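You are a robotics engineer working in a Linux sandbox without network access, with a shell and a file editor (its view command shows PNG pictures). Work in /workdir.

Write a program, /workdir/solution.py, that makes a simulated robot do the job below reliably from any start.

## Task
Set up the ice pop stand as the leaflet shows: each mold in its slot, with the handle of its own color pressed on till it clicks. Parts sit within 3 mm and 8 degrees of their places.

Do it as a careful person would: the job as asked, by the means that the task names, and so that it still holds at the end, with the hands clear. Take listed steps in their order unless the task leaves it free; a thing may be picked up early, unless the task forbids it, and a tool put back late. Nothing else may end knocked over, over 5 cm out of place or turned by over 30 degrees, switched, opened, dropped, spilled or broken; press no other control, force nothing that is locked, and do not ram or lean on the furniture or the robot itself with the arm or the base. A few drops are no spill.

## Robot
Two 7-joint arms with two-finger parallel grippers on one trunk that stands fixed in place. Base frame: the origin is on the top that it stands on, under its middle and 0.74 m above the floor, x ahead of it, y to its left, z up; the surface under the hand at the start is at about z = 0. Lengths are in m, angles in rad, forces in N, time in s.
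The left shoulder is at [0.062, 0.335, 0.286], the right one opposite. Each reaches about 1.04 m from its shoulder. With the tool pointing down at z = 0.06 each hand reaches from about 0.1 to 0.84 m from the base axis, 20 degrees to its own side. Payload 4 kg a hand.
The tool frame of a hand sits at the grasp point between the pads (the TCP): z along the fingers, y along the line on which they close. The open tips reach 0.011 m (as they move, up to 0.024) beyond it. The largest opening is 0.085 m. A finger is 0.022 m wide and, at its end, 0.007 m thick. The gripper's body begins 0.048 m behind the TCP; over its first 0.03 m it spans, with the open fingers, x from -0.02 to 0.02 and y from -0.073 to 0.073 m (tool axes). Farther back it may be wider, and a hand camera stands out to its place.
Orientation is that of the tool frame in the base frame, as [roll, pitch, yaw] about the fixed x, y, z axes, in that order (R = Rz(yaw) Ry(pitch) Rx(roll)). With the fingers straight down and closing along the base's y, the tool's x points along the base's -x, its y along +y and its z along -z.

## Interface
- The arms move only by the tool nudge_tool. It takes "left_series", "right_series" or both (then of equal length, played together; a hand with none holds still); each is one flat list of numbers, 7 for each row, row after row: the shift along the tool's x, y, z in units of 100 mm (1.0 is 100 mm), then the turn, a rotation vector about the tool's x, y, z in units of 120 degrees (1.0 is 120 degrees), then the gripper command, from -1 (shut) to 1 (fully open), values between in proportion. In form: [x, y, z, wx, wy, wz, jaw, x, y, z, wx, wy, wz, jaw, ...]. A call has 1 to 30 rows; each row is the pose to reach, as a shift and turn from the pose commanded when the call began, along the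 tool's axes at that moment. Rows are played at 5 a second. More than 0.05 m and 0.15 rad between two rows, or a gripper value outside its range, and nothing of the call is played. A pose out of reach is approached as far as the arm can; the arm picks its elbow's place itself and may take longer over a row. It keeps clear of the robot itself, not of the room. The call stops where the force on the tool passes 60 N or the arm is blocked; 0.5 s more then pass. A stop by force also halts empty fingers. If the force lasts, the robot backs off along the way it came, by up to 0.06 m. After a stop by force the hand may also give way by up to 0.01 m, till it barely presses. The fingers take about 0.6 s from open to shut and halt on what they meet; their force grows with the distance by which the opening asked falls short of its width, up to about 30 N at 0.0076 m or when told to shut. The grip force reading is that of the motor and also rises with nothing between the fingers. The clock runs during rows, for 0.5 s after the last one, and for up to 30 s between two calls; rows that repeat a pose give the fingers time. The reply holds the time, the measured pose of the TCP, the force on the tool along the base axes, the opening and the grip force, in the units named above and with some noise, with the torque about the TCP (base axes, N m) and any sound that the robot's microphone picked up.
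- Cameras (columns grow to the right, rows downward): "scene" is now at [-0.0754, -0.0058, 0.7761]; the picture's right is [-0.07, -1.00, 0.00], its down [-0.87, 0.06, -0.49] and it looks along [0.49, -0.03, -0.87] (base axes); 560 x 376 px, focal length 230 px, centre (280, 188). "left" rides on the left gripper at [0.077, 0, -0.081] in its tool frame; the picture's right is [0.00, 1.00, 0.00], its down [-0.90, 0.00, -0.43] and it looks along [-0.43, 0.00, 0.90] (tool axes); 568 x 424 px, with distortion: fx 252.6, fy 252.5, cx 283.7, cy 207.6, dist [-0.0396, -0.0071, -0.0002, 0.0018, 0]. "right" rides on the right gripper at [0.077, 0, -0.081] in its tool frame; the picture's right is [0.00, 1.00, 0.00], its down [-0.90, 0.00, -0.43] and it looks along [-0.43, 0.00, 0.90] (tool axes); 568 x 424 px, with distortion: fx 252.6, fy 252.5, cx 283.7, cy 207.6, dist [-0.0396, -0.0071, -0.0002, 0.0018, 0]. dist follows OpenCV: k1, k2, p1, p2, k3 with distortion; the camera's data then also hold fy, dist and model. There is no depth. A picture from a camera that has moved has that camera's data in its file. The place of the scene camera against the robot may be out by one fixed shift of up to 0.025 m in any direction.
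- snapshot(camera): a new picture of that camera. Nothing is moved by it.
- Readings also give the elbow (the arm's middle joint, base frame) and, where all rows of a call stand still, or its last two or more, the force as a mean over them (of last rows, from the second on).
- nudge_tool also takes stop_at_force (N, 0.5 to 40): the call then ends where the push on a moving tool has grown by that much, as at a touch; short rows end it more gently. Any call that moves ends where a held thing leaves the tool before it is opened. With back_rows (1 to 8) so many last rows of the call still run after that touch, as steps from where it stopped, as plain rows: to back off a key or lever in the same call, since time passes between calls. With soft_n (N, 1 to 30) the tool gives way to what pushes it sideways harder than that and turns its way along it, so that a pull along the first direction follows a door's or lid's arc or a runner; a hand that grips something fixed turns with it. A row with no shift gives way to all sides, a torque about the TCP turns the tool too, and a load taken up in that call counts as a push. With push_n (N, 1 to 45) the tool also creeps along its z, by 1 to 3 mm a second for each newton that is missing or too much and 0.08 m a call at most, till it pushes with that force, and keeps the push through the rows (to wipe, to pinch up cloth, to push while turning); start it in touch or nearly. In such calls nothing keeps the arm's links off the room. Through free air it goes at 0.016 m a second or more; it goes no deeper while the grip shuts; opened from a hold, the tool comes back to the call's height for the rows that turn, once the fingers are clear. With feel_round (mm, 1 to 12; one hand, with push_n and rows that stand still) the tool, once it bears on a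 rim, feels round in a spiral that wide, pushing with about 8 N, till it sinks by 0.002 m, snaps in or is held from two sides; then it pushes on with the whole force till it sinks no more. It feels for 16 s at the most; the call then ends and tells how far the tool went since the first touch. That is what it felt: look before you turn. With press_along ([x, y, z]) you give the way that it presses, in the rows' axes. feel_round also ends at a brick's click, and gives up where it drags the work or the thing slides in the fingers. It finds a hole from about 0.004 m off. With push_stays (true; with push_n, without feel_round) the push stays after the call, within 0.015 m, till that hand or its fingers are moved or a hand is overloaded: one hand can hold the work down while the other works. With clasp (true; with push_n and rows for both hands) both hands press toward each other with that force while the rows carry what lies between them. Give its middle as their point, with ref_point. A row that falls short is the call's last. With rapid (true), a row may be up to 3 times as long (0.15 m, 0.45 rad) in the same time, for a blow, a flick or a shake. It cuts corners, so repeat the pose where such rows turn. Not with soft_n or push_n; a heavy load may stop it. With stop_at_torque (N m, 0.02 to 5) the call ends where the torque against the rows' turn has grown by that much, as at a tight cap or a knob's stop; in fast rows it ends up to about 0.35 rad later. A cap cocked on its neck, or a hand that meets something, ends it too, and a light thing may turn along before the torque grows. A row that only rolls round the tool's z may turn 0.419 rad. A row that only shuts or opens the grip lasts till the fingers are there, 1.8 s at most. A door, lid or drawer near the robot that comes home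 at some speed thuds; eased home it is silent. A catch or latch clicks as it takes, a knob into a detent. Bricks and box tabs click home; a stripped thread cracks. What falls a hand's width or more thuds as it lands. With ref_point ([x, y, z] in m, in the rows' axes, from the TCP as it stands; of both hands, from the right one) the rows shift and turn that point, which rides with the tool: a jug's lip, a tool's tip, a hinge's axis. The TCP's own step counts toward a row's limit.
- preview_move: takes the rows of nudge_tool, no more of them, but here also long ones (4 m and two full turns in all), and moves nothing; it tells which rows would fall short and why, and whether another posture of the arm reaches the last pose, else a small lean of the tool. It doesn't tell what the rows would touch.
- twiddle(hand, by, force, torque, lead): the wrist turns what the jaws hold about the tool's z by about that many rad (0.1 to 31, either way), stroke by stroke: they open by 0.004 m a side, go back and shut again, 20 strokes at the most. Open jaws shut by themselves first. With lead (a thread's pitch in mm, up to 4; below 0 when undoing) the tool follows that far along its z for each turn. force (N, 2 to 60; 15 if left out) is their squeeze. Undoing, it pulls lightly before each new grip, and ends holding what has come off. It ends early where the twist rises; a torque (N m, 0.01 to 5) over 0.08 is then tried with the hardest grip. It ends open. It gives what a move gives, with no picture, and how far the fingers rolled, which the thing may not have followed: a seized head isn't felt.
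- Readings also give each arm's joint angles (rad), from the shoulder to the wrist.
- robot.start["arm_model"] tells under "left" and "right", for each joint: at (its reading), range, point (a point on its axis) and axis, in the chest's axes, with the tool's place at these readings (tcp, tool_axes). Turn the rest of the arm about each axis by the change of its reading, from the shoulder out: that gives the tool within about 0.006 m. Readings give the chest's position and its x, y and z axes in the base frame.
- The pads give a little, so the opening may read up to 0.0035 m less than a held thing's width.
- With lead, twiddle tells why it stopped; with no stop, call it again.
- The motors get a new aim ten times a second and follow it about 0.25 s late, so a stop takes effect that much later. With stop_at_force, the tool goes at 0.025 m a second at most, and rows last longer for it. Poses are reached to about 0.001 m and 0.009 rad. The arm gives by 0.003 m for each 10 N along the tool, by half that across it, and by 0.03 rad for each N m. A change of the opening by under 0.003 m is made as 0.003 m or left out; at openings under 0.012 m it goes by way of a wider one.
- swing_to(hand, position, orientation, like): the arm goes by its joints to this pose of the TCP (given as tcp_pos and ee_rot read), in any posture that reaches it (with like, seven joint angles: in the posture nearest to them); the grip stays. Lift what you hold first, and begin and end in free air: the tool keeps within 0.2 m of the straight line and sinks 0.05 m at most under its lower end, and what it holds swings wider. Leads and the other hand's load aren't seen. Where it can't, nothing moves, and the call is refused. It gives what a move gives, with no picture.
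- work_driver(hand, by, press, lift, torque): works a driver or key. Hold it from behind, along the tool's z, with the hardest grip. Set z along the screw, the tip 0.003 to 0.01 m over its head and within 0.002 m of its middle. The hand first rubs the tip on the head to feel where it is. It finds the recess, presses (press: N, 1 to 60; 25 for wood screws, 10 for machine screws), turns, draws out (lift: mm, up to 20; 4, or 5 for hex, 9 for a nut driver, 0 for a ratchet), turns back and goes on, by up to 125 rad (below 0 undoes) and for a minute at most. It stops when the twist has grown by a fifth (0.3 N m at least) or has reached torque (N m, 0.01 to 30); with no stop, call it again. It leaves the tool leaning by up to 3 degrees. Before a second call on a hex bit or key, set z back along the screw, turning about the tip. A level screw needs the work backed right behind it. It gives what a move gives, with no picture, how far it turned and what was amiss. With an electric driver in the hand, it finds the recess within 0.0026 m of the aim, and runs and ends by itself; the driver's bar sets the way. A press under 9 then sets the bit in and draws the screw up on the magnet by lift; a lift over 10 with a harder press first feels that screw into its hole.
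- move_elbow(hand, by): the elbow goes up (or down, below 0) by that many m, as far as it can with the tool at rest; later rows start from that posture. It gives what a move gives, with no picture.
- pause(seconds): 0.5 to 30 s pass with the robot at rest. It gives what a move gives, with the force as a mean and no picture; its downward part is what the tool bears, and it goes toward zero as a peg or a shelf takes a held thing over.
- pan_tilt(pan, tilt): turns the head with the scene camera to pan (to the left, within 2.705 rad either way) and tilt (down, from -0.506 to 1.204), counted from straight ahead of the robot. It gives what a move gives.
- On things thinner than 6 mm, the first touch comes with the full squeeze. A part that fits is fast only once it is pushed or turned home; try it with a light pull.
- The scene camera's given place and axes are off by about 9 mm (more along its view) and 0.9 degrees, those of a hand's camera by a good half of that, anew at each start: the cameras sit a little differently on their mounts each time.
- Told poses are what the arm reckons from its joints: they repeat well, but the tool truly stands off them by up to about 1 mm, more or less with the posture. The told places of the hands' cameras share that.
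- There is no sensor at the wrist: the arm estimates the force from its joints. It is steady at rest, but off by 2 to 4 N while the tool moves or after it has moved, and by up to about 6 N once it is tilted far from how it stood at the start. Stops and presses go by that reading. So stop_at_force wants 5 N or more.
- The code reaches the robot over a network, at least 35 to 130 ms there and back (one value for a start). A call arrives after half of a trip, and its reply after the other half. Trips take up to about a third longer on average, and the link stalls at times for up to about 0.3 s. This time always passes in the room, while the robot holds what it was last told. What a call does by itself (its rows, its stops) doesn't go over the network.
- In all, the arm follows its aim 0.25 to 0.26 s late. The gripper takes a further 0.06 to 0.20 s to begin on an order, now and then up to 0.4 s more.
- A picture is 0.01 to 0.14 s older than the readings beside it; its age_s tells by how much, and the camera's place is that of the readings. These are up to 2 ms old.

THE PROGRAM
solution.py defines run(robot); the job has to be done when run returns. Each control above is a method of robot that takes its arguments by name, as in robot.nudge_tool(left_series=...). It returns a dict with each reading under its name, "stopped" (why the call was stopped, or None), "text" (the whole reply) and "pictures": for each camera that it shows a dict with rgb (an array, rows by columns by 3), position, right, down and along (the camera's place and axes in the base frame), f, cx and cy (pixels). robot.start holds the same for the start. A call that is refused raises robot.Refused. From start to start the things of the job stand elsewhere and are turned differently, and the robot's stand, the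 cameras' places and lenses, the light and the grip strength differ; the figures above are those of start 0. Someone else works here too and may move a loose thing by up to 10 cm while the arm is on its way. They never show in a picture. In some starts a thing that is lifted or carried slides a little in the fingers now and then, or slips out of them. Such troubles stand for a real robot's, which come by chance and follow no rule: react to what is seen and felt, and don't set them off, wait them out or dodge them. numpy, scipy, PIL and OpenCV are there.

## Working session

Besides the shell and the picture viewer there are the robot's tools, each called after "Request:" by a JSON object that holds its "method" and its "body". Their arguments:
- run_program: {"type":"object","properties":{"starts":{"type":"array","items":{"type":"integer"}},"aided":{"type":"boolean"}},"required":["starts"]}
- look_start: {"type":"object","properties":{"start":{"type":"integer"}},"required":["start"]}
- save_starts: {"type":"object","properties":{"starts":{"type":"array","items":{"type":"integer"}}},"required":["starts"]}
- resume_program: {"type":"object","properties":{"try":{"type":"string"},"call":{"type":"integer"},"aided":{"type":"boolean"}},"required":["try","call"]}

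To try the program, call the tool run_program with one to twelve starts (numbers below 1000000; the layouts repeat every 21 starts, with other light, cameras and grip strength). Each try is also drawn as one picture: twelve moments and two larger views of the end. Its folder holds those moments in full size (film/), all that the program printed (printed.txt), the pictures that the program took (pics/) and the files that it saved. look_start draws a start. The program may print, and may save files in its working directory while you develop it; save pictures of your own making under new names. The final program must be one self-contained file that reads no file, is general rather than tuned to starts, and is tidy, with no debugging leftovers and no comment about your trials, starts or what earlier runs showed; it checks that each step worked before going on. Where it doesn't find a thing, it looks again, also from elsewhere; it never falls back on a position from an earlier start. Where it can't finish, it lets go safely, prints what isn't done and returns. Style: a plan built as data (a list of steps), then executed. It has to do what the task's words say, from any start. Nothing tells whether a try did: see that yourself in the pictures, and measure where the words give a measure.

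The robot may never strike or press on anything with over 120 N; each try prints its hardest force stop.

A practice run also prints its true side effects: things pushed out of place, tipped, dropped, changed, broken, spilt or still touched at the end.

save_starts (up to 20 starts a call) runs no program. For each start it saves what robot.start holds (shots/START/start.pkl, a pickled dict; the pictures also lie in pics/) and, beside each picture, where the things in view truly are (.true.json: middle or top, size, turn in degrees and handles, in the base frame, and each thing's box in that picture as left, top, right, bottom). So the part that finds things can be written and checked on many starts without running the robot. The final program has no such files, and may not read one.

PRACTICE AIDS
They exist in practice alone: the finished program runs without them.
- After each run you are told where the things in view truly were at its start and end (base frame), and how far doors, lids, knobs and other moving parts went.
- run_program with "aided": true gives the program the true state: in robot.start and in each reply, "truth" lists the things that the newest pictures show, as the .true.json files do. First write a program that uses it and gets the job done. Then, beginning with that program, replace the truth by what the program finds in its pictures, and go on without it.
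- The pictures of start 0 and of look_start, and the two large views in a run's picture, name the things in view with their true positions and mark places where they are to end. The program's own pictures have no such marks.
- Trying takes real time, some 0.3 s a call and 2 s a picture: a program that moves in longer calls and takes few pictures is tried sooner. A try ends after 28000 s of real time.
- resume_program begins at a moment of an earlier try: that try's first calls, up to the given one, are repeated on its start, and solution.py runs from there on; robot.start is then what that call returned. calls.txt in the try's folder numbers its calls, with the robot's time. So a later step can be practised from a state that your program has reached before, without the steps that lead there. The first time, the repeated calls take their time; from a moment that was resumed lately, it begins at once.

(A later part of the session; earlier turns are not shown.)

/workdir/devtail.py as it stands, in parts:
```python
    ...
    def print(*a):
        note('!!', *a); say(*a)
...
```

Request:
{"method": "run_program", "body": {"starts": [100,101,102,103,104,105,106,107,108,109,110,111], "aided": false}}

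```text
start 100: the program ran to its end; ended at 760 s after 460 calls; force stops 0; side effects: none; picture: runs/018_start100/film.png
truly, at the start (base frame, m): ice pop mold middle [0.372, 0.26, 0.045], turned -90.0 degrees; ice pop mold middle [0.146, 0.279, 0.041], turned 166.0 degrees; ice pop mold middle [0.34, 0.099, 0.045], turned 57.0 degrees; ice pop mold middle [0.21, 0.08, 0.041], turned -102.0 degrees; ice pop mold middle [0.18, 0.171, 0.041], turned -145.0 degrees; ice pop mold middle [0.372, 0.172, 0.045], turned -90.0 degrees; ice pop handle middle [0.394, -0.377, 0.022], turned -102.0 degrees; ice pop handle middle [0.284, -0.457, 0.023], turned -43.0 degrees; ice pop handle middle [0.288, -0.398, 0.055], turned -90.0 degrees; ice pop handle middle [0.35, -0.49, 0.022], turned -33.0 degrees; ice pop handle middle [0.296, -0.281, 0.022], turned -168.0 degrees; ice pop handle middle [0.219, -0.388, 0.014], turned 72.0 degrees; parts tray middle [0.33, -0.398, 0.018], turned -90.0 degrees; leaflet middle [0.581, -0.115, 0.133], turned -88.0 degrees; parts tray middle [0.33, 0.172, 0.007], turned -90.0 degrees; ice pop stand middle [0.315, -0.113, 0.024], turned -90.0 degrees
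truly, at the end (base frame, m): ice pop mold middle [0.346, -0.042, 0.049], turned -90.0 degrees; ice pop mold middle [0.346, -0.114, 0.049], turned -90.0 degrees; ice pop mold middle [0.346, -0.185, 0.049], turned 90.0 degrees; ice pop mold middle [0.285, -0.042, 0.049], turned -90.0 degrees; ice pop mold middle [0.284, -0.114, 0.049], turned 90.0 degrees; ice pop mold middle [0.285, -0.185, 0.049], turned 90.0 degrees; ice pop handle middle [0.346, -0.042, 0.086], turned -90.0 degrees; ice pop handle middle [0.346, -0.114, 0.086], turned 90.0 degrees; ice pop handle middle [0.346, -0.185, 0.086], turned -90.0 degrees; ice pop handle middle [0.285, -0.042, 0.086], turned 91.0 degrees; ice pop handle middle [0.284, -0.114, 0.086], turned 90.0 degrees; ice pop handle middle [0.285, -0.185, 0.086], turned 90.0 degrees; parts tray middle [0.331, -0.398, 0.018], turned -90.0 degrees; ice pop stand middle [0.315, -0.114, 0.024], turned -90.0 degrees; leaflet middle [0.581, -0.115, 0.133], turned -88.0 degrees
put the back row's molds in: the red mold may have slid in the fingers
put the front row's molds in: the purple mold may have slid in the fingers

start 101: the program ran to its end; ended at 727 s after 449 calls; force stops 0; side effects: none; picture: runs/018_start101/film.png
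truly, at the start (base frame, m): ice pop mold middle [0.372, 0.26, 0.045], turned -90.0 degrees; ice pop mold middle [0.13, 0.266, 0.041], turned -2.0 degrees; ice pop mold middle [0.372, 0.084, 0.045], turned -90.0 degrees; ice pop mold middle [0.288, 0.084, 0.045], turned -90.0 degrees; ice pop mold middle [0.19, 0.149, 0.041], turned -128.0 degrees; ice pop mold middle [0.348, 0.197, 0.045], turned -94.0 degrees; ice pop handle middle [0.381, -0.389, 0.022], turned 120.0 degrees; ice pop handle middle [0.315, -0.46, 0.023], turned 122.0 degrees; ice pop handle middle [0.274, -0.401, 0.023], turned -76.0 degrees; ice pop handle middle [0.405, -0.511, 0.021], turned -66.0 degrees; ice pop handle middle [0.358, -0.292, 0.023], turned 169.0 degrees; ice pop handle middle [0.291, -0.325, 0.055], turned -89.0 degrees; leaflet middle [0.578, -0.139, 0.133], turned -83.0 degrees; parts tray middle [0.335, -0.412, 0.018], turned -89.0 degrees; ice pop stand middle [0.315, -0.113, 0.024], turned -90.0 degrees; parts tray middle [0.33, 0.172, 0.007], turned -90.0 degrees
truly, at the end (base frame, m): ice pop mold middle [0.346, -0.041, 0.049], turned -90.0 degrees; ice pop mold middle [0.346, -0.113, 0.049], turned 90.0 degrees; ice pop mold middle [0.347, -0.185, 0.049], turned -90.0 degrees; ice pop mold middle [0.285, -0.041, 0.049], turned -90.0 degrees; ice pop mold middle [0.284, -0.114, 0.049], turned -90.0 degrees; ice pop mold middle [0.284, -0.185, 0.049], turned -90.0 degrees; ice pop handle middle [0.346, -0.041, 0.086], turned 89.0 degrees; ice pop handle middle [0.346, -0.113, 0.086], turned 90.0 degrees; ice pop handle middle [0.347, -0.185, 0.086], turned 91.0 degrees; ice pop handle middle [0.285, -0.041, 0.086], turned 90.0 degrees; ice pop handle middle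 [0.284, -0.114, 0.086], turned 89.0 degrees; ice pop handle middle [0.284, -0.185, 0.086], turned -91.0 degrees; parts tray middle [0.336, -0.412, 0.018], turned -89.0 degrees; ice pop stand middle [0.315, -0.113, 0.024], turned -90.0 degrees
read the leaflet: the leaflet cannot be read

start 102: the program ran to its end; ended at 788 s after 469 calls; force stops 0; side effects: none; picture: runs/018_start102/film.png
truly, at the start (base frame, m): ice pop mold middle [0.372, 0.41, 0.045], turned -90.0 degrees; ice pop mold middle [0.224, 0.404, 0.041], turned -119.0 degrees; ice pop mold middle [0.344, 0.25, 0.045], turned 80.0 degrees; ice pop mold middle [0.201, 0.296, 0.041], turned -60.0 degrees; ice pop mold middle [0.288, 0.322, 0.045], turned -90.0 degrees; ice pop mold middle [0.372, 0.322, 0.045], turned -90.0 degrees; ice pop handle middle [0.396, -0.286, 0.022], turned 73.0 degrees; ice pop handle middle [0.166, -0.156, 0.019], turned 118.0 degrees; ice pop handle middle [0.18, -0.404, 0.019], turned -48.0 degrees; ice pop handle middle [0.384, -0.361, 0.022], turned -24.0 degrees; ice pop handle middle [0.392, -0.187, 0.023], turned -91.0 degrees; ice pop handle middle [0.288, -0.16, 0.055], turned -90.0 degrees; leaflet middle [0.578, 0.027, 0.133], turned -92.0 degrees; parts tray middle [0.33, 0.322, 0.007], turned -90.0 degrees; ice pop stand middle [0.315, 0.037, 0.024], turned -90.0 degrees; parts tray middle [0.33, -0.248, 0.018], turned -90.0 degrees
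truly, at the end (base frame, m): ice pop mold middle [0.346, 0.109, 0.049], turned -90.0 degrees; ice pop mold middle [0.346, 0.038, 0.049], turned -90.0 degrees; ice pop mold middle [0.347, -0.035, 0.049], turned 90.0 degrees; ice pop mold middle [0.284, 0.108, 0.049], turned -90.0 degrees; ice pop mold middle [0.283, 0.037, 0.049], turned -90.0 degrees; ice pop mold middle [0.284, -0.035, 0.049], turned -90.0 degrees; ice pop handle middle [0.346, 0.109, 0.086], turned 91.0 degrees; ice pop handle middle [0.346, 0.038, 0.086], turned 90.0 degrees; ice pop handle middle [0.347, -0.035, 0.086], turned 91.0 degrees; ice pop handle middle [0.284, 0.108, 0.086], turned 90.0 degrees; ice pop handle middle [0.283, 0.037, 0.086], turned 90.0 degrees; ice pop handle middle [0.284, -0.035, 0.086], turned -90.0 degrees; parts tray middle [0.33, 0.322, 0.007], turned -90.0 degrees; parts tray middle [0.33, -0.248, 0.018], turned -90.0 degrees
put the back row's molds in: the orange mold does not go in
put the front row's molds in: the green mold may have slid in the fingers

start 103: the program ran to its end; ended at 925 s after 531 calls; force stops 0; side effects: none; picture: runs/018_start103/film.png
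truly, at the start (base frame, m): ice pop mold middle [0.372, 0.36, 0.045], turned -90.0 degrees; ice pop mold middle [0.192, 0.258, 0.041], turned 149.0 degrees; ice pop mold middle [0.372, 0.184, 0.045], turned -90.0 degrees; ice pop mold middle [0.288, 0.184, 0.045], turned -90.0 degrees; ice pop mold middle [0.195, 0.393, 0.041], turned -77.0 degrees; ice pop mold middle [0.339, 0.269, 0.045], turned 94.0 degrees; ice pop handle middle [0.349, -0.336, 0.023], turned -151.0 degrees; ice pop handle middle [0.251, -0.468, 0.019], turned -47.0 degrees; ice pop handle middle [0.176, -0.383, 0.019], turned -110.0 degrees; ice pop handle middle [0.364, -0.456, 0.019], turned -21.0 degrees; ice pop handle middle [0.383, -0.201, 0.023], turned -105.0 degrees; ice pop handle middle [0.252, -0.353, 0.023], turned 81.0 degrees; leaflet middle [0.581, -0.021, 0.133], turned -86.0 degrees; ice pop stand middle [0.315, -0.013, 0.024], turned -90.0 degrees; parts tray middle [0.33, 0.272, 0.007], turned -90.0 degrees; parts tray middle [0.312, -0.303, 0.018], turned -90.0 degrees
truly, at the end (base frame, m): ice pop mold middle [0.346, 0.059, 0.049], turned -90.0 degrees; ice pop mold middle [0.346, -0.013, 0.049], turned 90.0 degrees; ice pop mold middle [0.346, -0.086, 0.049], turned -90.0 degrees; ice pop mold middle [0.283, 0.059, 0.049], turned -90.0 degrees; ice pop mold middle [0.284, -0.013, 0.049], turned 90.0 degrees; ice pop mold middle [0.284, -0.086, 0.049], turned 90.0 degrees; ice pop handle middle [0.346, 0.059, 0.086], turned 89.0 degrees; ice pop handle middle [0.346, -0.013, 0.086], turned 90.0 degrees; ice pop handle middle [0.346, -0.086, 0.086], turned 92.0 degrees; ice pop handle middle [0.283, 0.059, 0.086], turned 90.0 degrees; ice pop handle middle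 [0.284, -0.013, 0.086], turned 90.0 degrees; ice pop handle middle [0.284, -0.086, 0.086], turned 89.0 degrees; parts tray middle [0.312, -0.303, 0.018], turned -90.0 degrees; parts tray middle [0.33, 0.272, 0.007], turned -90.0 degrees
put the front row's molds in: the blue mold slipped out of the hand
press the back row's handles on: the orange handle slipped out of the hand
press the front row's handles on: the purple handle may have slid in the fingers

start 104: the program ran to its end; ended at 842 s after 519 calls; force stops 0; side effects: none; picture: runs/018_start104/film.png
truly, at the start (base frame, m): ice pop mold middle [0.372, 0.46, 0.045], turned -90.0 degrees; ice pop mold middle [0.208, 0.354, 0.041], turned -76.0 degrees; ice pop mold middle [0.31, 0.333, 0.045], turned 19.0 degrees; ice pop mold middle [0.209, 0.56, 0.041], turned 84.0 degrees; ice pop mold middle [0.275, 0.549, 0.041], turned -173.0 degrees; ice pop mold middle [0.316, 0.411, 0.045], turned -150.0 degrees; ice pop handle middle [0.375, -0.167, 0.022], turned 111.0 degrees; ice pop handle middle [0.235, -0.184, 0.019], turned -85.0 degrees; ice pop handle middle [0.219, -0.114, 0.019], turned -119.0 degrees; ice pop handle middle [0.464, -0.239, 0.019], turned -61.0 degrees; ice pop handle middle [0.425, -0.011, 0.019], turned -48.0 degrees; ice pop handle middle [0.249, -0.367, 0.019], turned 112.0 degrees; ice pop stand middle [0.315, 0.087, 0.024], turned -90.0 degrees; leaflet middle [0.576, 0.07, 0.133], turned -82.0 degrees; parts tray middle [0.33, -0.198, 0.018], turned -90.0 degrees; parts tray middle [0.33, 0.372, 0.007], turned -90.0 degrees
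truly, at the end (base frame, m): ice pop mold middle [0.346, 0.16, 0.049], turned -90.0 degrees; ice pop mold middle [0.346, 0.087, 0.049], turned -90.0 degrees; ice pop mold middle [0.347, 0.015, 0.049], turned 90.0 degrees; ice pop mold middle [0.284, 0.159, 0.049], turned -90.0 degrees; ice pop mold middle [0.284, 0.087, 0.049], turned 90.0 degrees; ice pop mold middle [0.285, 0.015, 0.049], turned -90.0 degrees; ice pop handle middle [0.346, 0.16, 0.086], turned -90.0 degrees; ice pop handle middle [0.346, 0.087, 0.086], turned 89.0 degrees; ice pop handle middle [0.347, 0.015, 0.086], turned 90.0 degrees; ice pop handle middle [0.284, 0.159, 0.086], turned 89.0 degrees; ice pop handle middle [0.284, 0.087, 0.086], turned -90.0 degrees; ice pop handle middle [0.285, 0.015, 0.086], turned -90.0 degrees; parts tray middle [0.33, 0.372, 0.007], turned -90.0 degrees; parts tray middle [0.33, -0.198, 0.018], turned -90.0 degrees; ice pop stand middle [0.315, 0.087, 0.024], turned -90.0 degrees
put the front row's molds in: the purple mold may have slid in the fingers
put the front row's molds in: the blue mold slipped out of the hand
press the front row's handles on: the blue handle has slid in the fingers
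press the front row's handles on: the green handle may have slid in the fingers

start 105: the program ran to its end; ended at 906 s after 496 calls; force stops 0; side effects: none; picture: runs/018_start105/film.png
truly, at the start (base frame, m): ice pop mold middle [0.372, 0.31, 0.045], turned -90.0 degrees; ice pop mold middle [0.17, 0.28, 0.041], turned -159.0 degrees; ice pop mold middle [0.338, 0.145, 0.045], turned 111.0 degrees; ice pop mold middle [0.191, 0.126, 0.041], turned 122.0 degrees; ice pop mold middle [0.253, 0.401, 0.041], turned 64.0 degrees; ice pop mold middle [0.338, 0.22, 0.045], turned 134.0 degrees; ice pop handle middle [0.347, -0.471, 0.023], turned -178.0 degrees; ice pop handle middle [0.273, -0.496, 0.019], turned 9.0 degrees; ice pop handle middle [0.303, -0.298, 0.023], turned 114.0 degrees; ice pop handle middle [0.423, -0.49, 0.019], turned 86.0 degrees; ice pop handle middle [0.41, -0.166, 0.019], turned -20.0 degrees; ice pop handle middle [0.203, -0.411, 0.014], turned 108.0 degrees; leaflet middle [0.579, -0.034, 0.133], turned -92.0 degrees; parts tray middle [0.33, -0.348, 0.018], turned -90.0 degrees; ice pop stand middle [0.315, -0.063, 0.024], turned -90.0 degrees; parts tray middle [0.33, 0.222, 0.007], turned -90.0 degrees
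truly, at the end (base frame, m): ice pop mold middle [0.347, 0.008, 0.049], turned -90.0 degrees; ice pop mold middle [0.346, -0.063, 0.049], turned -89.0 degrees; ice pop mold middle [0.347, -0.135, 0.049], turned 90.0 degrees; ice pop mold middle [0.283, 0.009, 0.049], turned 90.0 degrees; ice pop mold middle [0.284, -0.063, 0.049], turned 90.0 degrees; ice pop mold middle [0.284, -0.135, 0.049], turned 90.0 degrees; ice pop handle middle [0.347, 0.008, 0.086], turned 90.0 degrees; ice pop handle middle [0.346, -0.063, 0.086], turned 91.0 degrees; ice pop handle middle [0.347, -0.135, 0.086], turned 90.0 degrees; ice pop handle middle [0.283, 0.009, 0.086], turned 90.0 degrees; ice pop handle middle [0.284, -0.063, 0.086], turned -90.0 degrees; ice pop handle middle [0.284, -0.135, 0.086], turned 90.0 degrees; parts tray middle [0.33, -0.348, 0.018], turned -90.0 degrees; parts tray middle [0.33, 0.222, 0.007], turned -90.0 degrees
press the front row's handles on: the purple handle slipped out of the hand

start 106: the program ran to its end; ended at 942 s after 519 calls; force stops 0; side effects: none; picture: runs/018_start106/film.png
truly, at the start (base frame, m): ice pop mold middle [0.372, 0.46, 0.045], turned -90.0 degrees; ice pop mold middle [0.288, 0.46, 0.045], turned -90.0 degrees; ice pop mold middle [0.372, 0.284, 0.045], turned -90.0 degrees; ice pop mold middle [0.178, 0.313, 0.041], turned 155.0 degrees; ice pop mold middle [0.339, 0.353, 0.045], turned -88.0 degrees; ice pop handle middle [0.379, -0.216, 0.055], turned -88.0 degrees; ice pop handle middle [0.268, -0.361, 0.019], turned 1.0 degrees; ice pop handle middle [0.294, -0.265, 0.022], turned -137.0 degrees; ice pop handle middle [0.391, -0.335, 0.023], turned 164.0 degrees; ice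 pop handle middle [0.329, -0.107, 0.023], turned -12.0 degrees; ice pop handle middle [0.132, -0.134, 0.019], turned 41.0 degrees; parts tray middle [0.337, -0.217, 0.018], turned -88.0 degrees; leaflet middle [0.577, 0.137, 0.133], turned -81.0 degrees; ice pop stand middle [0.315, 0.087, 0.024], turned -90.0 degrees; parts tray middle [0.33, 0.372, 0.007], turned -90.0 degrees
truly, at the end (base frame, m): ice pop mold middle [0.346, 0.16, 0.049], turned -90.0 degrees; ice pop mold middle [0.346, 0.087, 0.049], turned -90.0 degrees; ice pop mold middle [0.346, 0.016, 0.049], turned -89.0 degrees; ice pop mold middle [0.284, 0.159, 0.049], turned 90.0 degrees; ice pop mold middle [0.284, 0.087, 0.049], turned -89.0 degrees; ice pop mold middle [0.284, 0.016, 0.049], turned -90.0 degrees; ice pop handle middle [0.346, 0.16, 0.086], turned -90.0 degrees; ice pop handle middle [0.346, 0.087, 0.086], turned 90.0 degrees; ice pop handle middle [0.346, 0.016, 0.086], turned 90.0 degrees; ice pop handle middle [0.284, 0.159, 0.086], turned 90.0 degrees; ice pop handle middle [0.284, 0.087, 0.086], turned 91.0 degrees; ice pop handle middle [0.284, 0.016, 0.086], turned 90.0 degrees; parts tray middle [0.33, 0.372, 0.007], turned -90.0 degrees; parts tray middle [0.336, -0.217, 0.018], turned -88.0 degrees; leaflet middle [0.577, 0.137, 0.133], turned -81.0 degrees; ice pop stand middle [0.315, 0.087, 0.024], turned -90.0 degrees
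put the front row's molds in: the blue mold may have slid in the fingers
put the front row's molds in: the green mold may have slid in the fingers
press the back row's handles on: the orange handle may have slid in the fingers
press the back row's handles on: the orange handle may have slid in the fingers

start 107: the program ran to its end; ended at 788 s after 450 calls; force stops 0; side effects: none; picture: runs/018_start107/film.png
truly, at the start (base frame, m): ice pop mold middle [0.384, 0.358, 0.045], turned -92.0 degrees; ice pop mold middle [0.228, 0.407, 0.041], turned 103.0 degrees; ice pop mold middle [0.354, 0.208, 0.045], turned -124.0 degrees; ice pop mold middle [0.276, 0.334, 0.045], turned -69.0 degrees; ice pop mold middle [0.138, 0.247, 0.041], turned 90.0 degrees; ice pop mold middle [0.383, 0.306, 0.045], turned -176.0 degrees; ice pop handle middle [0.372, -0.298, 0.055], turned -90.0 degrees; ice pop handle middle [0.209, -0.455, 0.019], turned 37.0 degrees; ice pop handle middle [0.265, -0.364, 0.022], turned 102.0 degrees; ice pop handle middle [0.359, -0.409, 0.023], turned 5.0 degrees; ice pop handle middle [0.372, -0.21, 0.055], turned -90.0 degrees; ice pop handle middle [0.3, -0.262, 0.023], turned 29.0 degrees; leaflet middle [0.58, -0.013, 0.133], turned -90.0 degrees; ice pop stand middle [0.315, -0.013, 0.024], turned -90.0 degrees; parts tray middle [0.33, -0.298, 0.018], turned -90.0 degrees; parts tray middle [0.339, 0.272, 0.007], turned -92.0 degrees
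truly, at the end (base frame, m): ice pop mold middle [0.347, 0.059, 0.049], turned -90.0 degrees; ice pop mold middle [0.346, -0.013, 0.049], turned 90.0 degrees; ice pop mold middle [0.345, -0.085, 0.049], turned -90.0 degrees; ice pop mold middle [0.285, 0.059, 0.049], turned -90.0 degrees; ice pop mold middle [0.285, -0.013, 0.049], turned -90.0 degrees; ice pop mold middle [0.284, -0.085, 0.049], turned 90.0 degrees; ice pop handle middle [0.347, 0.059, 0.086], turned -90.0 degrees; ice pop handle middle [0.346, -0.013, 0.086], turned 90.0 degrees; ice pop handle middle [0.345, -0.085, 0.086], turned -90.0 degrees; ice pop handle middle [0.285, 0.059, 0.086], turned 90.0 degrees; ice pop handle middle [0.285, -0.013, 0.086], turned -90.0 degrees; ice pop handle middle [0.284, -0.085, 0.086], turned 90.0 degrees; parts tray middle [0.33, -0.298, 0.018], turned -90.0 degrees; parts tray middle [0.339, 0.272, 0.007], turned -92.0 degrees
put the back row's molds in: the yellow mold may have slid in the fingers
put the front row's molds in: the green mold may have slid in the fingers

start 108: the program ran to its end; ended at 896 s after 490 calls; force stops 0; side effects: none; picture: runs/018_start108/film.png
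truly, at the start (base frame, m): ice pop mold middle [0.372, 0.46, 0.045], turned -90.0 degrees; ice pop mold middle [0.169, 0.378, 0.041], turned -94.0 degrees; ice pop mold middle [0.332, 0.281, 0.045], turned 90.0 degrees; ice pop mold middle [0.279, 0.408, 0.045], turned -176.0 degrees; ice pop mold middle [0.165, 0.285, 0.041], turned 176.0 degrees; ice pop mold middle [0.372, 0.372, 0.045], turned -90.0 degrees; ice pop handle middle [0.372, -0.198, 0.055], turned -90.0 degrees; ice pop handle middle [0.257, -0.358, 0.019], turned -60.0 degrees; ice pop handle middle [0.222, -0.199, 0.014], turned 109.0 degrees; ice pop handle middle [0.308, -0.212, 0.023], turned 124.0 degrees; ice pop handle middle [0.351, -0.135, 0.023], turned 11.0 degrees; ice pop handle middle [0.212, -0.118, 0.019], turned 175.0 degrees; leaflet middle [0.576, 0.07, 0.133], turned -82.0 degrees; ice pop stand middle [0.315, 0.087, 0.024], turned -90.0 degrees; parts tray middle [0.33, 0.372, 0.007], turned -90.0 degrees; parts tray middle [0.33, -0.198, 0.018], turned -90.0 degrees
truly, at the end (base frame, m): ice pop mold middle [0.345, 0.16, 0.049], turned -90.0 degrees; ice pop mold middle [0.345, 0.089, 0.049], turned 90.0 degrees; ice pop mold middle [0.346, 0.017, 0.049], turned 90.0 degrees; ice pop mold middle [0.284, 0.161, 0.049], turned 91.0 degrees; ice pop mold middle [0.283, 0.088, 0.049], turned -89.0 degrees; ice pop mold middle [0.285, 0.017, 0.049], turned -89.0 degrees; ice pop handle middle [0.345, 0.16, 0.086], turned -90.0 degrees; ice pop handle middle [0.345, 0.089, 0.086], turned 90.0 degrees; ice pop handle middle [0.346, 0.017, 0.086], turned 90.0 degrees; ice pop handle middle [0.284, 0.161, 0.086], turned 90.0 degrees; ice pop handle middle [0.283, 0.088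, 0.086], turned 90.0 degrees; ice pop handle middle [0.285, 0.017, 0.086], turned 90.0 degrees; parts tray middle [0.33, 0.372, 0.007], turned -90.0 degrees; parts tray middle [0.328, -0.198, 0.018], turned -90.0 degrees; ice pop stand middle [0.315, 0.089, 0.024], turned -89.0 degrees
put the back row's molds in: no longer in place: orange mold
put the front row's molds in: the green mold may have slid in the fingers
press the front row's handles on: the blue handle may have slid in the fingers
press the front row's handles on: the green handle may have slid in the fingers

start 109: the program ran to its end; ended at 838 s after 485 calls; force stops 0; side effects: none; picture: runs/018_start109/film.png
truly, at the start (base frame, m): ice pop mold middle [0.374, 0.277, 0.045], turned -91.0 degrees; ice pop mold middle [0.265, 0.302, 0.045], turned 74.0 degrees; ice pop mold middle [0.33, 0.1, 0.045], turned 180.0 degrees; ice pop mold middle [0.124, 0.141, 0.041], turned -157.0 degrees; ice pop mold middle [0.288, 0.191, 0.045], turned -91.0 degrees; ice pop mold middle [0.372, 0.19, 0.045], turned -91.0 degrees; ice pop handle middle [0.344, -0.295, 0.023], turned -83.0 degrees; ice pop handle middle [0.288, -0.486, 0.055], turned -90.0 degrees; ice pop handle middle [0.233, -0.577, 0.019], turned -105.0 degrees; ice pop handle middle [0.385, -0.552, 0.017], turned 164.0 degrees; ice pop handle middle [0.303, -0.417, 0.023], turned 6.0 degrees; ice pop handle middle [0.221, -0.421, 0.019], turned -39.0 degrees; leaflet middle [0.579, -0.162, 0.133], turned -82.0 degrees; parts tray middle [0.33, -0.398, 0.018], turned -90.0 degrees; ice pop stand middle [0.315, -0.113, 0.024], turned -90.0 degrees; parts tray middle [0.33, 0.191, 0.007], turned -91.0 degrees
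truly, at the end (base frame, m): ice pop mold middle [0.347, -0.041, 0.049], turned -90.0 degrees; ice pop mold middle [0.346, -0.113, 0.049], turned 90.0 degrees; ice pop mold middle [0.347, -0.185, 0.049], turned 90.0 degrees; ice pop mold middle [0.284, -0.041, 0.049], turned 90.0 degrees; ice pop mold middle [0.284, -0.112, 0.049], turned -90.0 degrees; ice pop mold middle [0.285, -0.185, 0.049], turned -90.0 degrees; ice pop handle middle [0.347, -0.041, 0.086], turned 90.0 degrees; ice pop handle middle [0.346, -0.113, 0.086], turned -91.0 degrees; ice pop handle middle [0.347, -0.185, 0.086], turned 90.0 degrees; ice pop handle middle [0.284, -0.041, 0.086], turned -90.0 degrees; ice pop handle middle [0.284, -0.112, 0.086], turned -90.0 degrees; ice pop handle middle [0.285, -0.185, 0.086], turned -89.0 degrees; parts tray middle [0.33, -0.398, 0.018], turned -90.0 degrees
truly, parts that move: tall freezer door turns from 0 (shut) to 112 (open) degrees: 0 at the start, 0 to 0 on the way, 0 at the end
put the back row's molds in: the orange mold may have slid in the fingers
press the back row's handles on: the yellow handle has slid in the fingers
press the front row's handles on: the purple handle may have slid in the fingers

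start 110: the program ran to its end; ended at 997 s after 535 calls; force stops 0; side effects: none; picture: runs/018_start110/film.png
truly, at the start (base frame, m): ice pop mold middle [0.372, 0.46, 0.045], turned -90.0 degrees; ice pop mold middle [0.347, 0.261, 0.045], turned -81.0 degrees; ice pop mold middle [0.203, 0.464, 0.041], turned 115.0 degrees; ice pop mold middle [0.226, 0.395, 0.041], turned 110.0 degrees; ice pop mold middle [0.307, 0.333, 0.045], turned -2.0 degrees; ice pop handle middle [0.322, -0.189, 0.023], turned 147.0 degrees; ice pop handle middle [0.276, -0.383, 0.019], turned 172.0 degrees; ice pop handle middle [0.113, -0.187, 0.019], turned 19.0 degrees; ice pop handle middle [0.392, -0.21, 0.022], turned 116.0 degrees; ice pop handle middle [0.372, -0.11, 0.055], turned -90.0 degrees; ice pop handle middle [0.224, -0.15, 0.019], turned -71.0 degrees; ice pop stand middle [0.315, 0.087, 0.024], turned -90.0 degrees; leaflet middle [0.576, 0.111, 0.133], turned -87.0 degrees; parts tray middle [0.33, -0.198, 0.018], turned -90.0 degrees; parts tray middle [0.33, 0.372, 0.007], turned -90.0 degrees
truly, at the end (base frame, m): ice pop mold middle [0.345, 0.159, 0.049], turned -90.0 degrees; ice pop mold middle [0.346, 0.087, 0.049], turned -90.0 degrees; ice pop mold middle [0.347, 0.016, 0.049], turned -90.0 degrees; ice pop mold middle [0.284, 0.159, 0.049], turned -89.0 degrees; ice pop mold middle [0.283, 0.087, 0.049], turned 90.0 degrees; ice pop mold middle [0.284, 0.015, 0.049], turned 91.0 degrees; ice pop handle middle [0.345, 0.159, 0.086], turned 90.0 degrees; ice pop handle middle [0.346, 0.087, 0.086], turned 90.0 degrees; ice pop handle middle [0.347, 0.016, 0.086], turned 91.0 degrees; ice pop handle middle [0.284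, 0.159, 0.086], turned 91.0 degrees; ice pop handle middle [0.283, 0.087, 0.086], turned -90.0 degrees; ice pop handle middle [0.284, 0.015, 0.086], turned -90.0 degrees; parts tray middle [0.33, 0.372, 0.007], turned -90.0 degrees; parts tray middle [0.33, -0.198, 0.018], turned -90.0 degrees; ice pop stand middle [0.315, 0.087, 0.024], turned -90.0 degrees; leaflet middle [0.576, 0.111, 0.133], turned -87.0 degrees
put the back row's molds in: the orange mold may have slid in the fingers
put the back row's molds in: the red mold may have slid in the fingers
put the back row's molds in: the red mold may have slid in the fingers
put the front row's molds in: the purple mold may have slid in the fingers
put the front row's molds in: the green mold may have slid in the fingers

start 111: the program ran to its end; ended at 820 s after 473 calls; force stops 0; side effects: none; picture: runs/018_start111/film.png
truly, at the start (base frame, m): ice pop mold middle [0.398, 0.239, 0.045], turned 94.0 degrees; ice pop mold middle [0.205, 0.247, 0.041], turned -76.0 degrees; ice pop mold middle [0.333, 0.238, 0.045], turned -96.0 degrees; ice pop mold middle [0.184, 0.134, 0.041], turned 120.0 degrees; ice pop mold middle [0.292, 0.352, 0.041], turned 143.0 degrees; ice pop mold middle [0.372, 0.172, 0.045], turned -90.0 degrees; ice pop handle middle [0.34, -0.447, 0.018], turned -176.0 degrees; ice pop handle middle [0.299, -0.585, 0.019], turned -14.0 degrees; ice pop handle middle [0.315, -0.5, 0.022], turned 94.0 degrees; ice pop handle middle [0.398, -0.462, 0.023], turned -95.0 degrees; ice pop handle middle [0.393, -0.357, 0.023], turned -130.0 degrees; ice pop handle middle [0.212, -0.382, 0.019], turned -95.0 degrees; leaflet middle [0.58, -0.13, 0.133], turned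 -89.0 degrees; parts tray middle [0.33, -0.398, 0.018], turned -90.0 degrees; ice pop stand middle [0.315, -0.113, 0.024], turned -90.0 degrees; parts tray middle [0.33, 0.172, 0.007], turned -90.0 degrees
truly, at the end (base frame, m): ice pop mold middle [0.347, -0.041, 0.049], turned 90.0 degrees; ice pop mold middle [0.346, -0.113, 0.049], turned -90.0 degrees; ice pop mold middle [0.346, -0.185, 0.049], turned -90.0 degrees; ice pop mold middle [0.284, -0.041, 0.049], turned 90.0 degrees; ice pop mold middle [0.284, -0.113, 0.049], turned -90.0 degrees; ice pop mold middle [0.284, -0.184, 0.049], turned 90.0 degrees; ice pop handle middle [0.347, -0.041, 0.086], turned -89.0 degrees; ice pop handle middle [0.346, -0.113, 0.086], turned -89.0 degrees; ice pop handle middle [0.346, -0.185, 0.086], turned 90.0 degrees; ice pop handle middle [0.284, -0.041, 0.086], turned -90.0 degrees; ice pop handle middle [0.284, -0.113, 0.086], turned -90.0 degrees; ice pop handle middle [0.284, -0.184, 0.086], turned -90.0 degrees; parts tray middle [0.331, -0.396, 0.018], turned -90.0 degrees; ice pop stand middle [0.315, -0.113, 0.024], turned -90.0 degrees; leaflet middle [0.58, -0.13, 0.133], turned -89.0 degrees
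press the back row's handles on: no longer in place: red handle
```

```bash
cd /workdir; ls runs/018_start100 runs/018_start100/film; python -c "
import cv2; print(cv2.imread('runs/018_start100/film.png').shape)"; tail -3 runs/018_start100/calls.txt | cut -c1-200
```

```text
runs/018_start100:
calls.txt
film
film.png
pics
printed.txt
solution.py

runs/018_start100/film:
00_0s.png
01_26s.png
02_69s.png
03_98s.png
04_127s.png
05_180s.png
06_224s.png
07_314s.png
08_399s.png
09_494s.png
10_686s.png
11_760s.png
(1000, 1280, 3)
458 755.2 s snapshot
459 759.0 s swing_to
460 759.8 s swing_to
```

View /workdir/runs/018_start103/film.png

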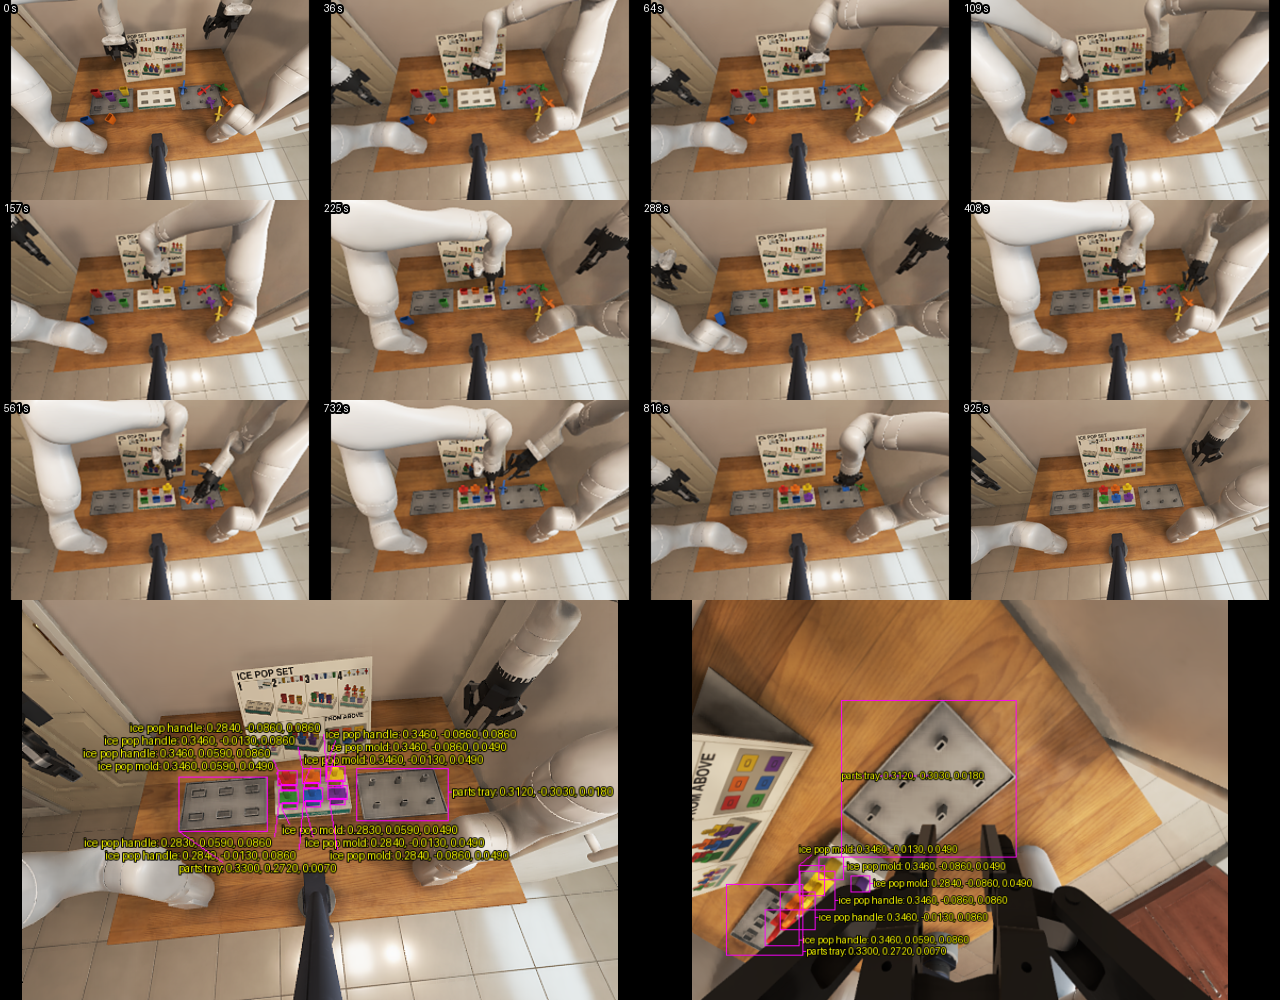

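```bash
cd /workdir && ls runs/018_start100/pics | tail -6; cat > ends.py <<'E'
import cv2,glob,sys,numpy as np
ims=[]
for d in sorted(glob.glob(f'runs/{sys.argv[1]}_start*')):
    f=sorted(glob.glob(d+'/pics/*.png'))[-2]
    im=cv2.imread(f); im=cv2.resize(im[0:330,70:500],(400,307),interpolation=cv2.INTER_AREA); cv2.putText(im,d.split('start')[1],(5,22),0,0.7,(255,255,255),2); ims.append(im)
ims+=[ims[0]*0]*(-len(ims)%4)
cv2.imwrite('v/a.png',np.vstack([np.hstack(ims[i:i+4]) for i in range(0,len(ims),4)]))
E
python ends.py 018
```

```text
502_left.json
502_left.png
504_left.json
504_left.png
506_left.json
506_left.png
```

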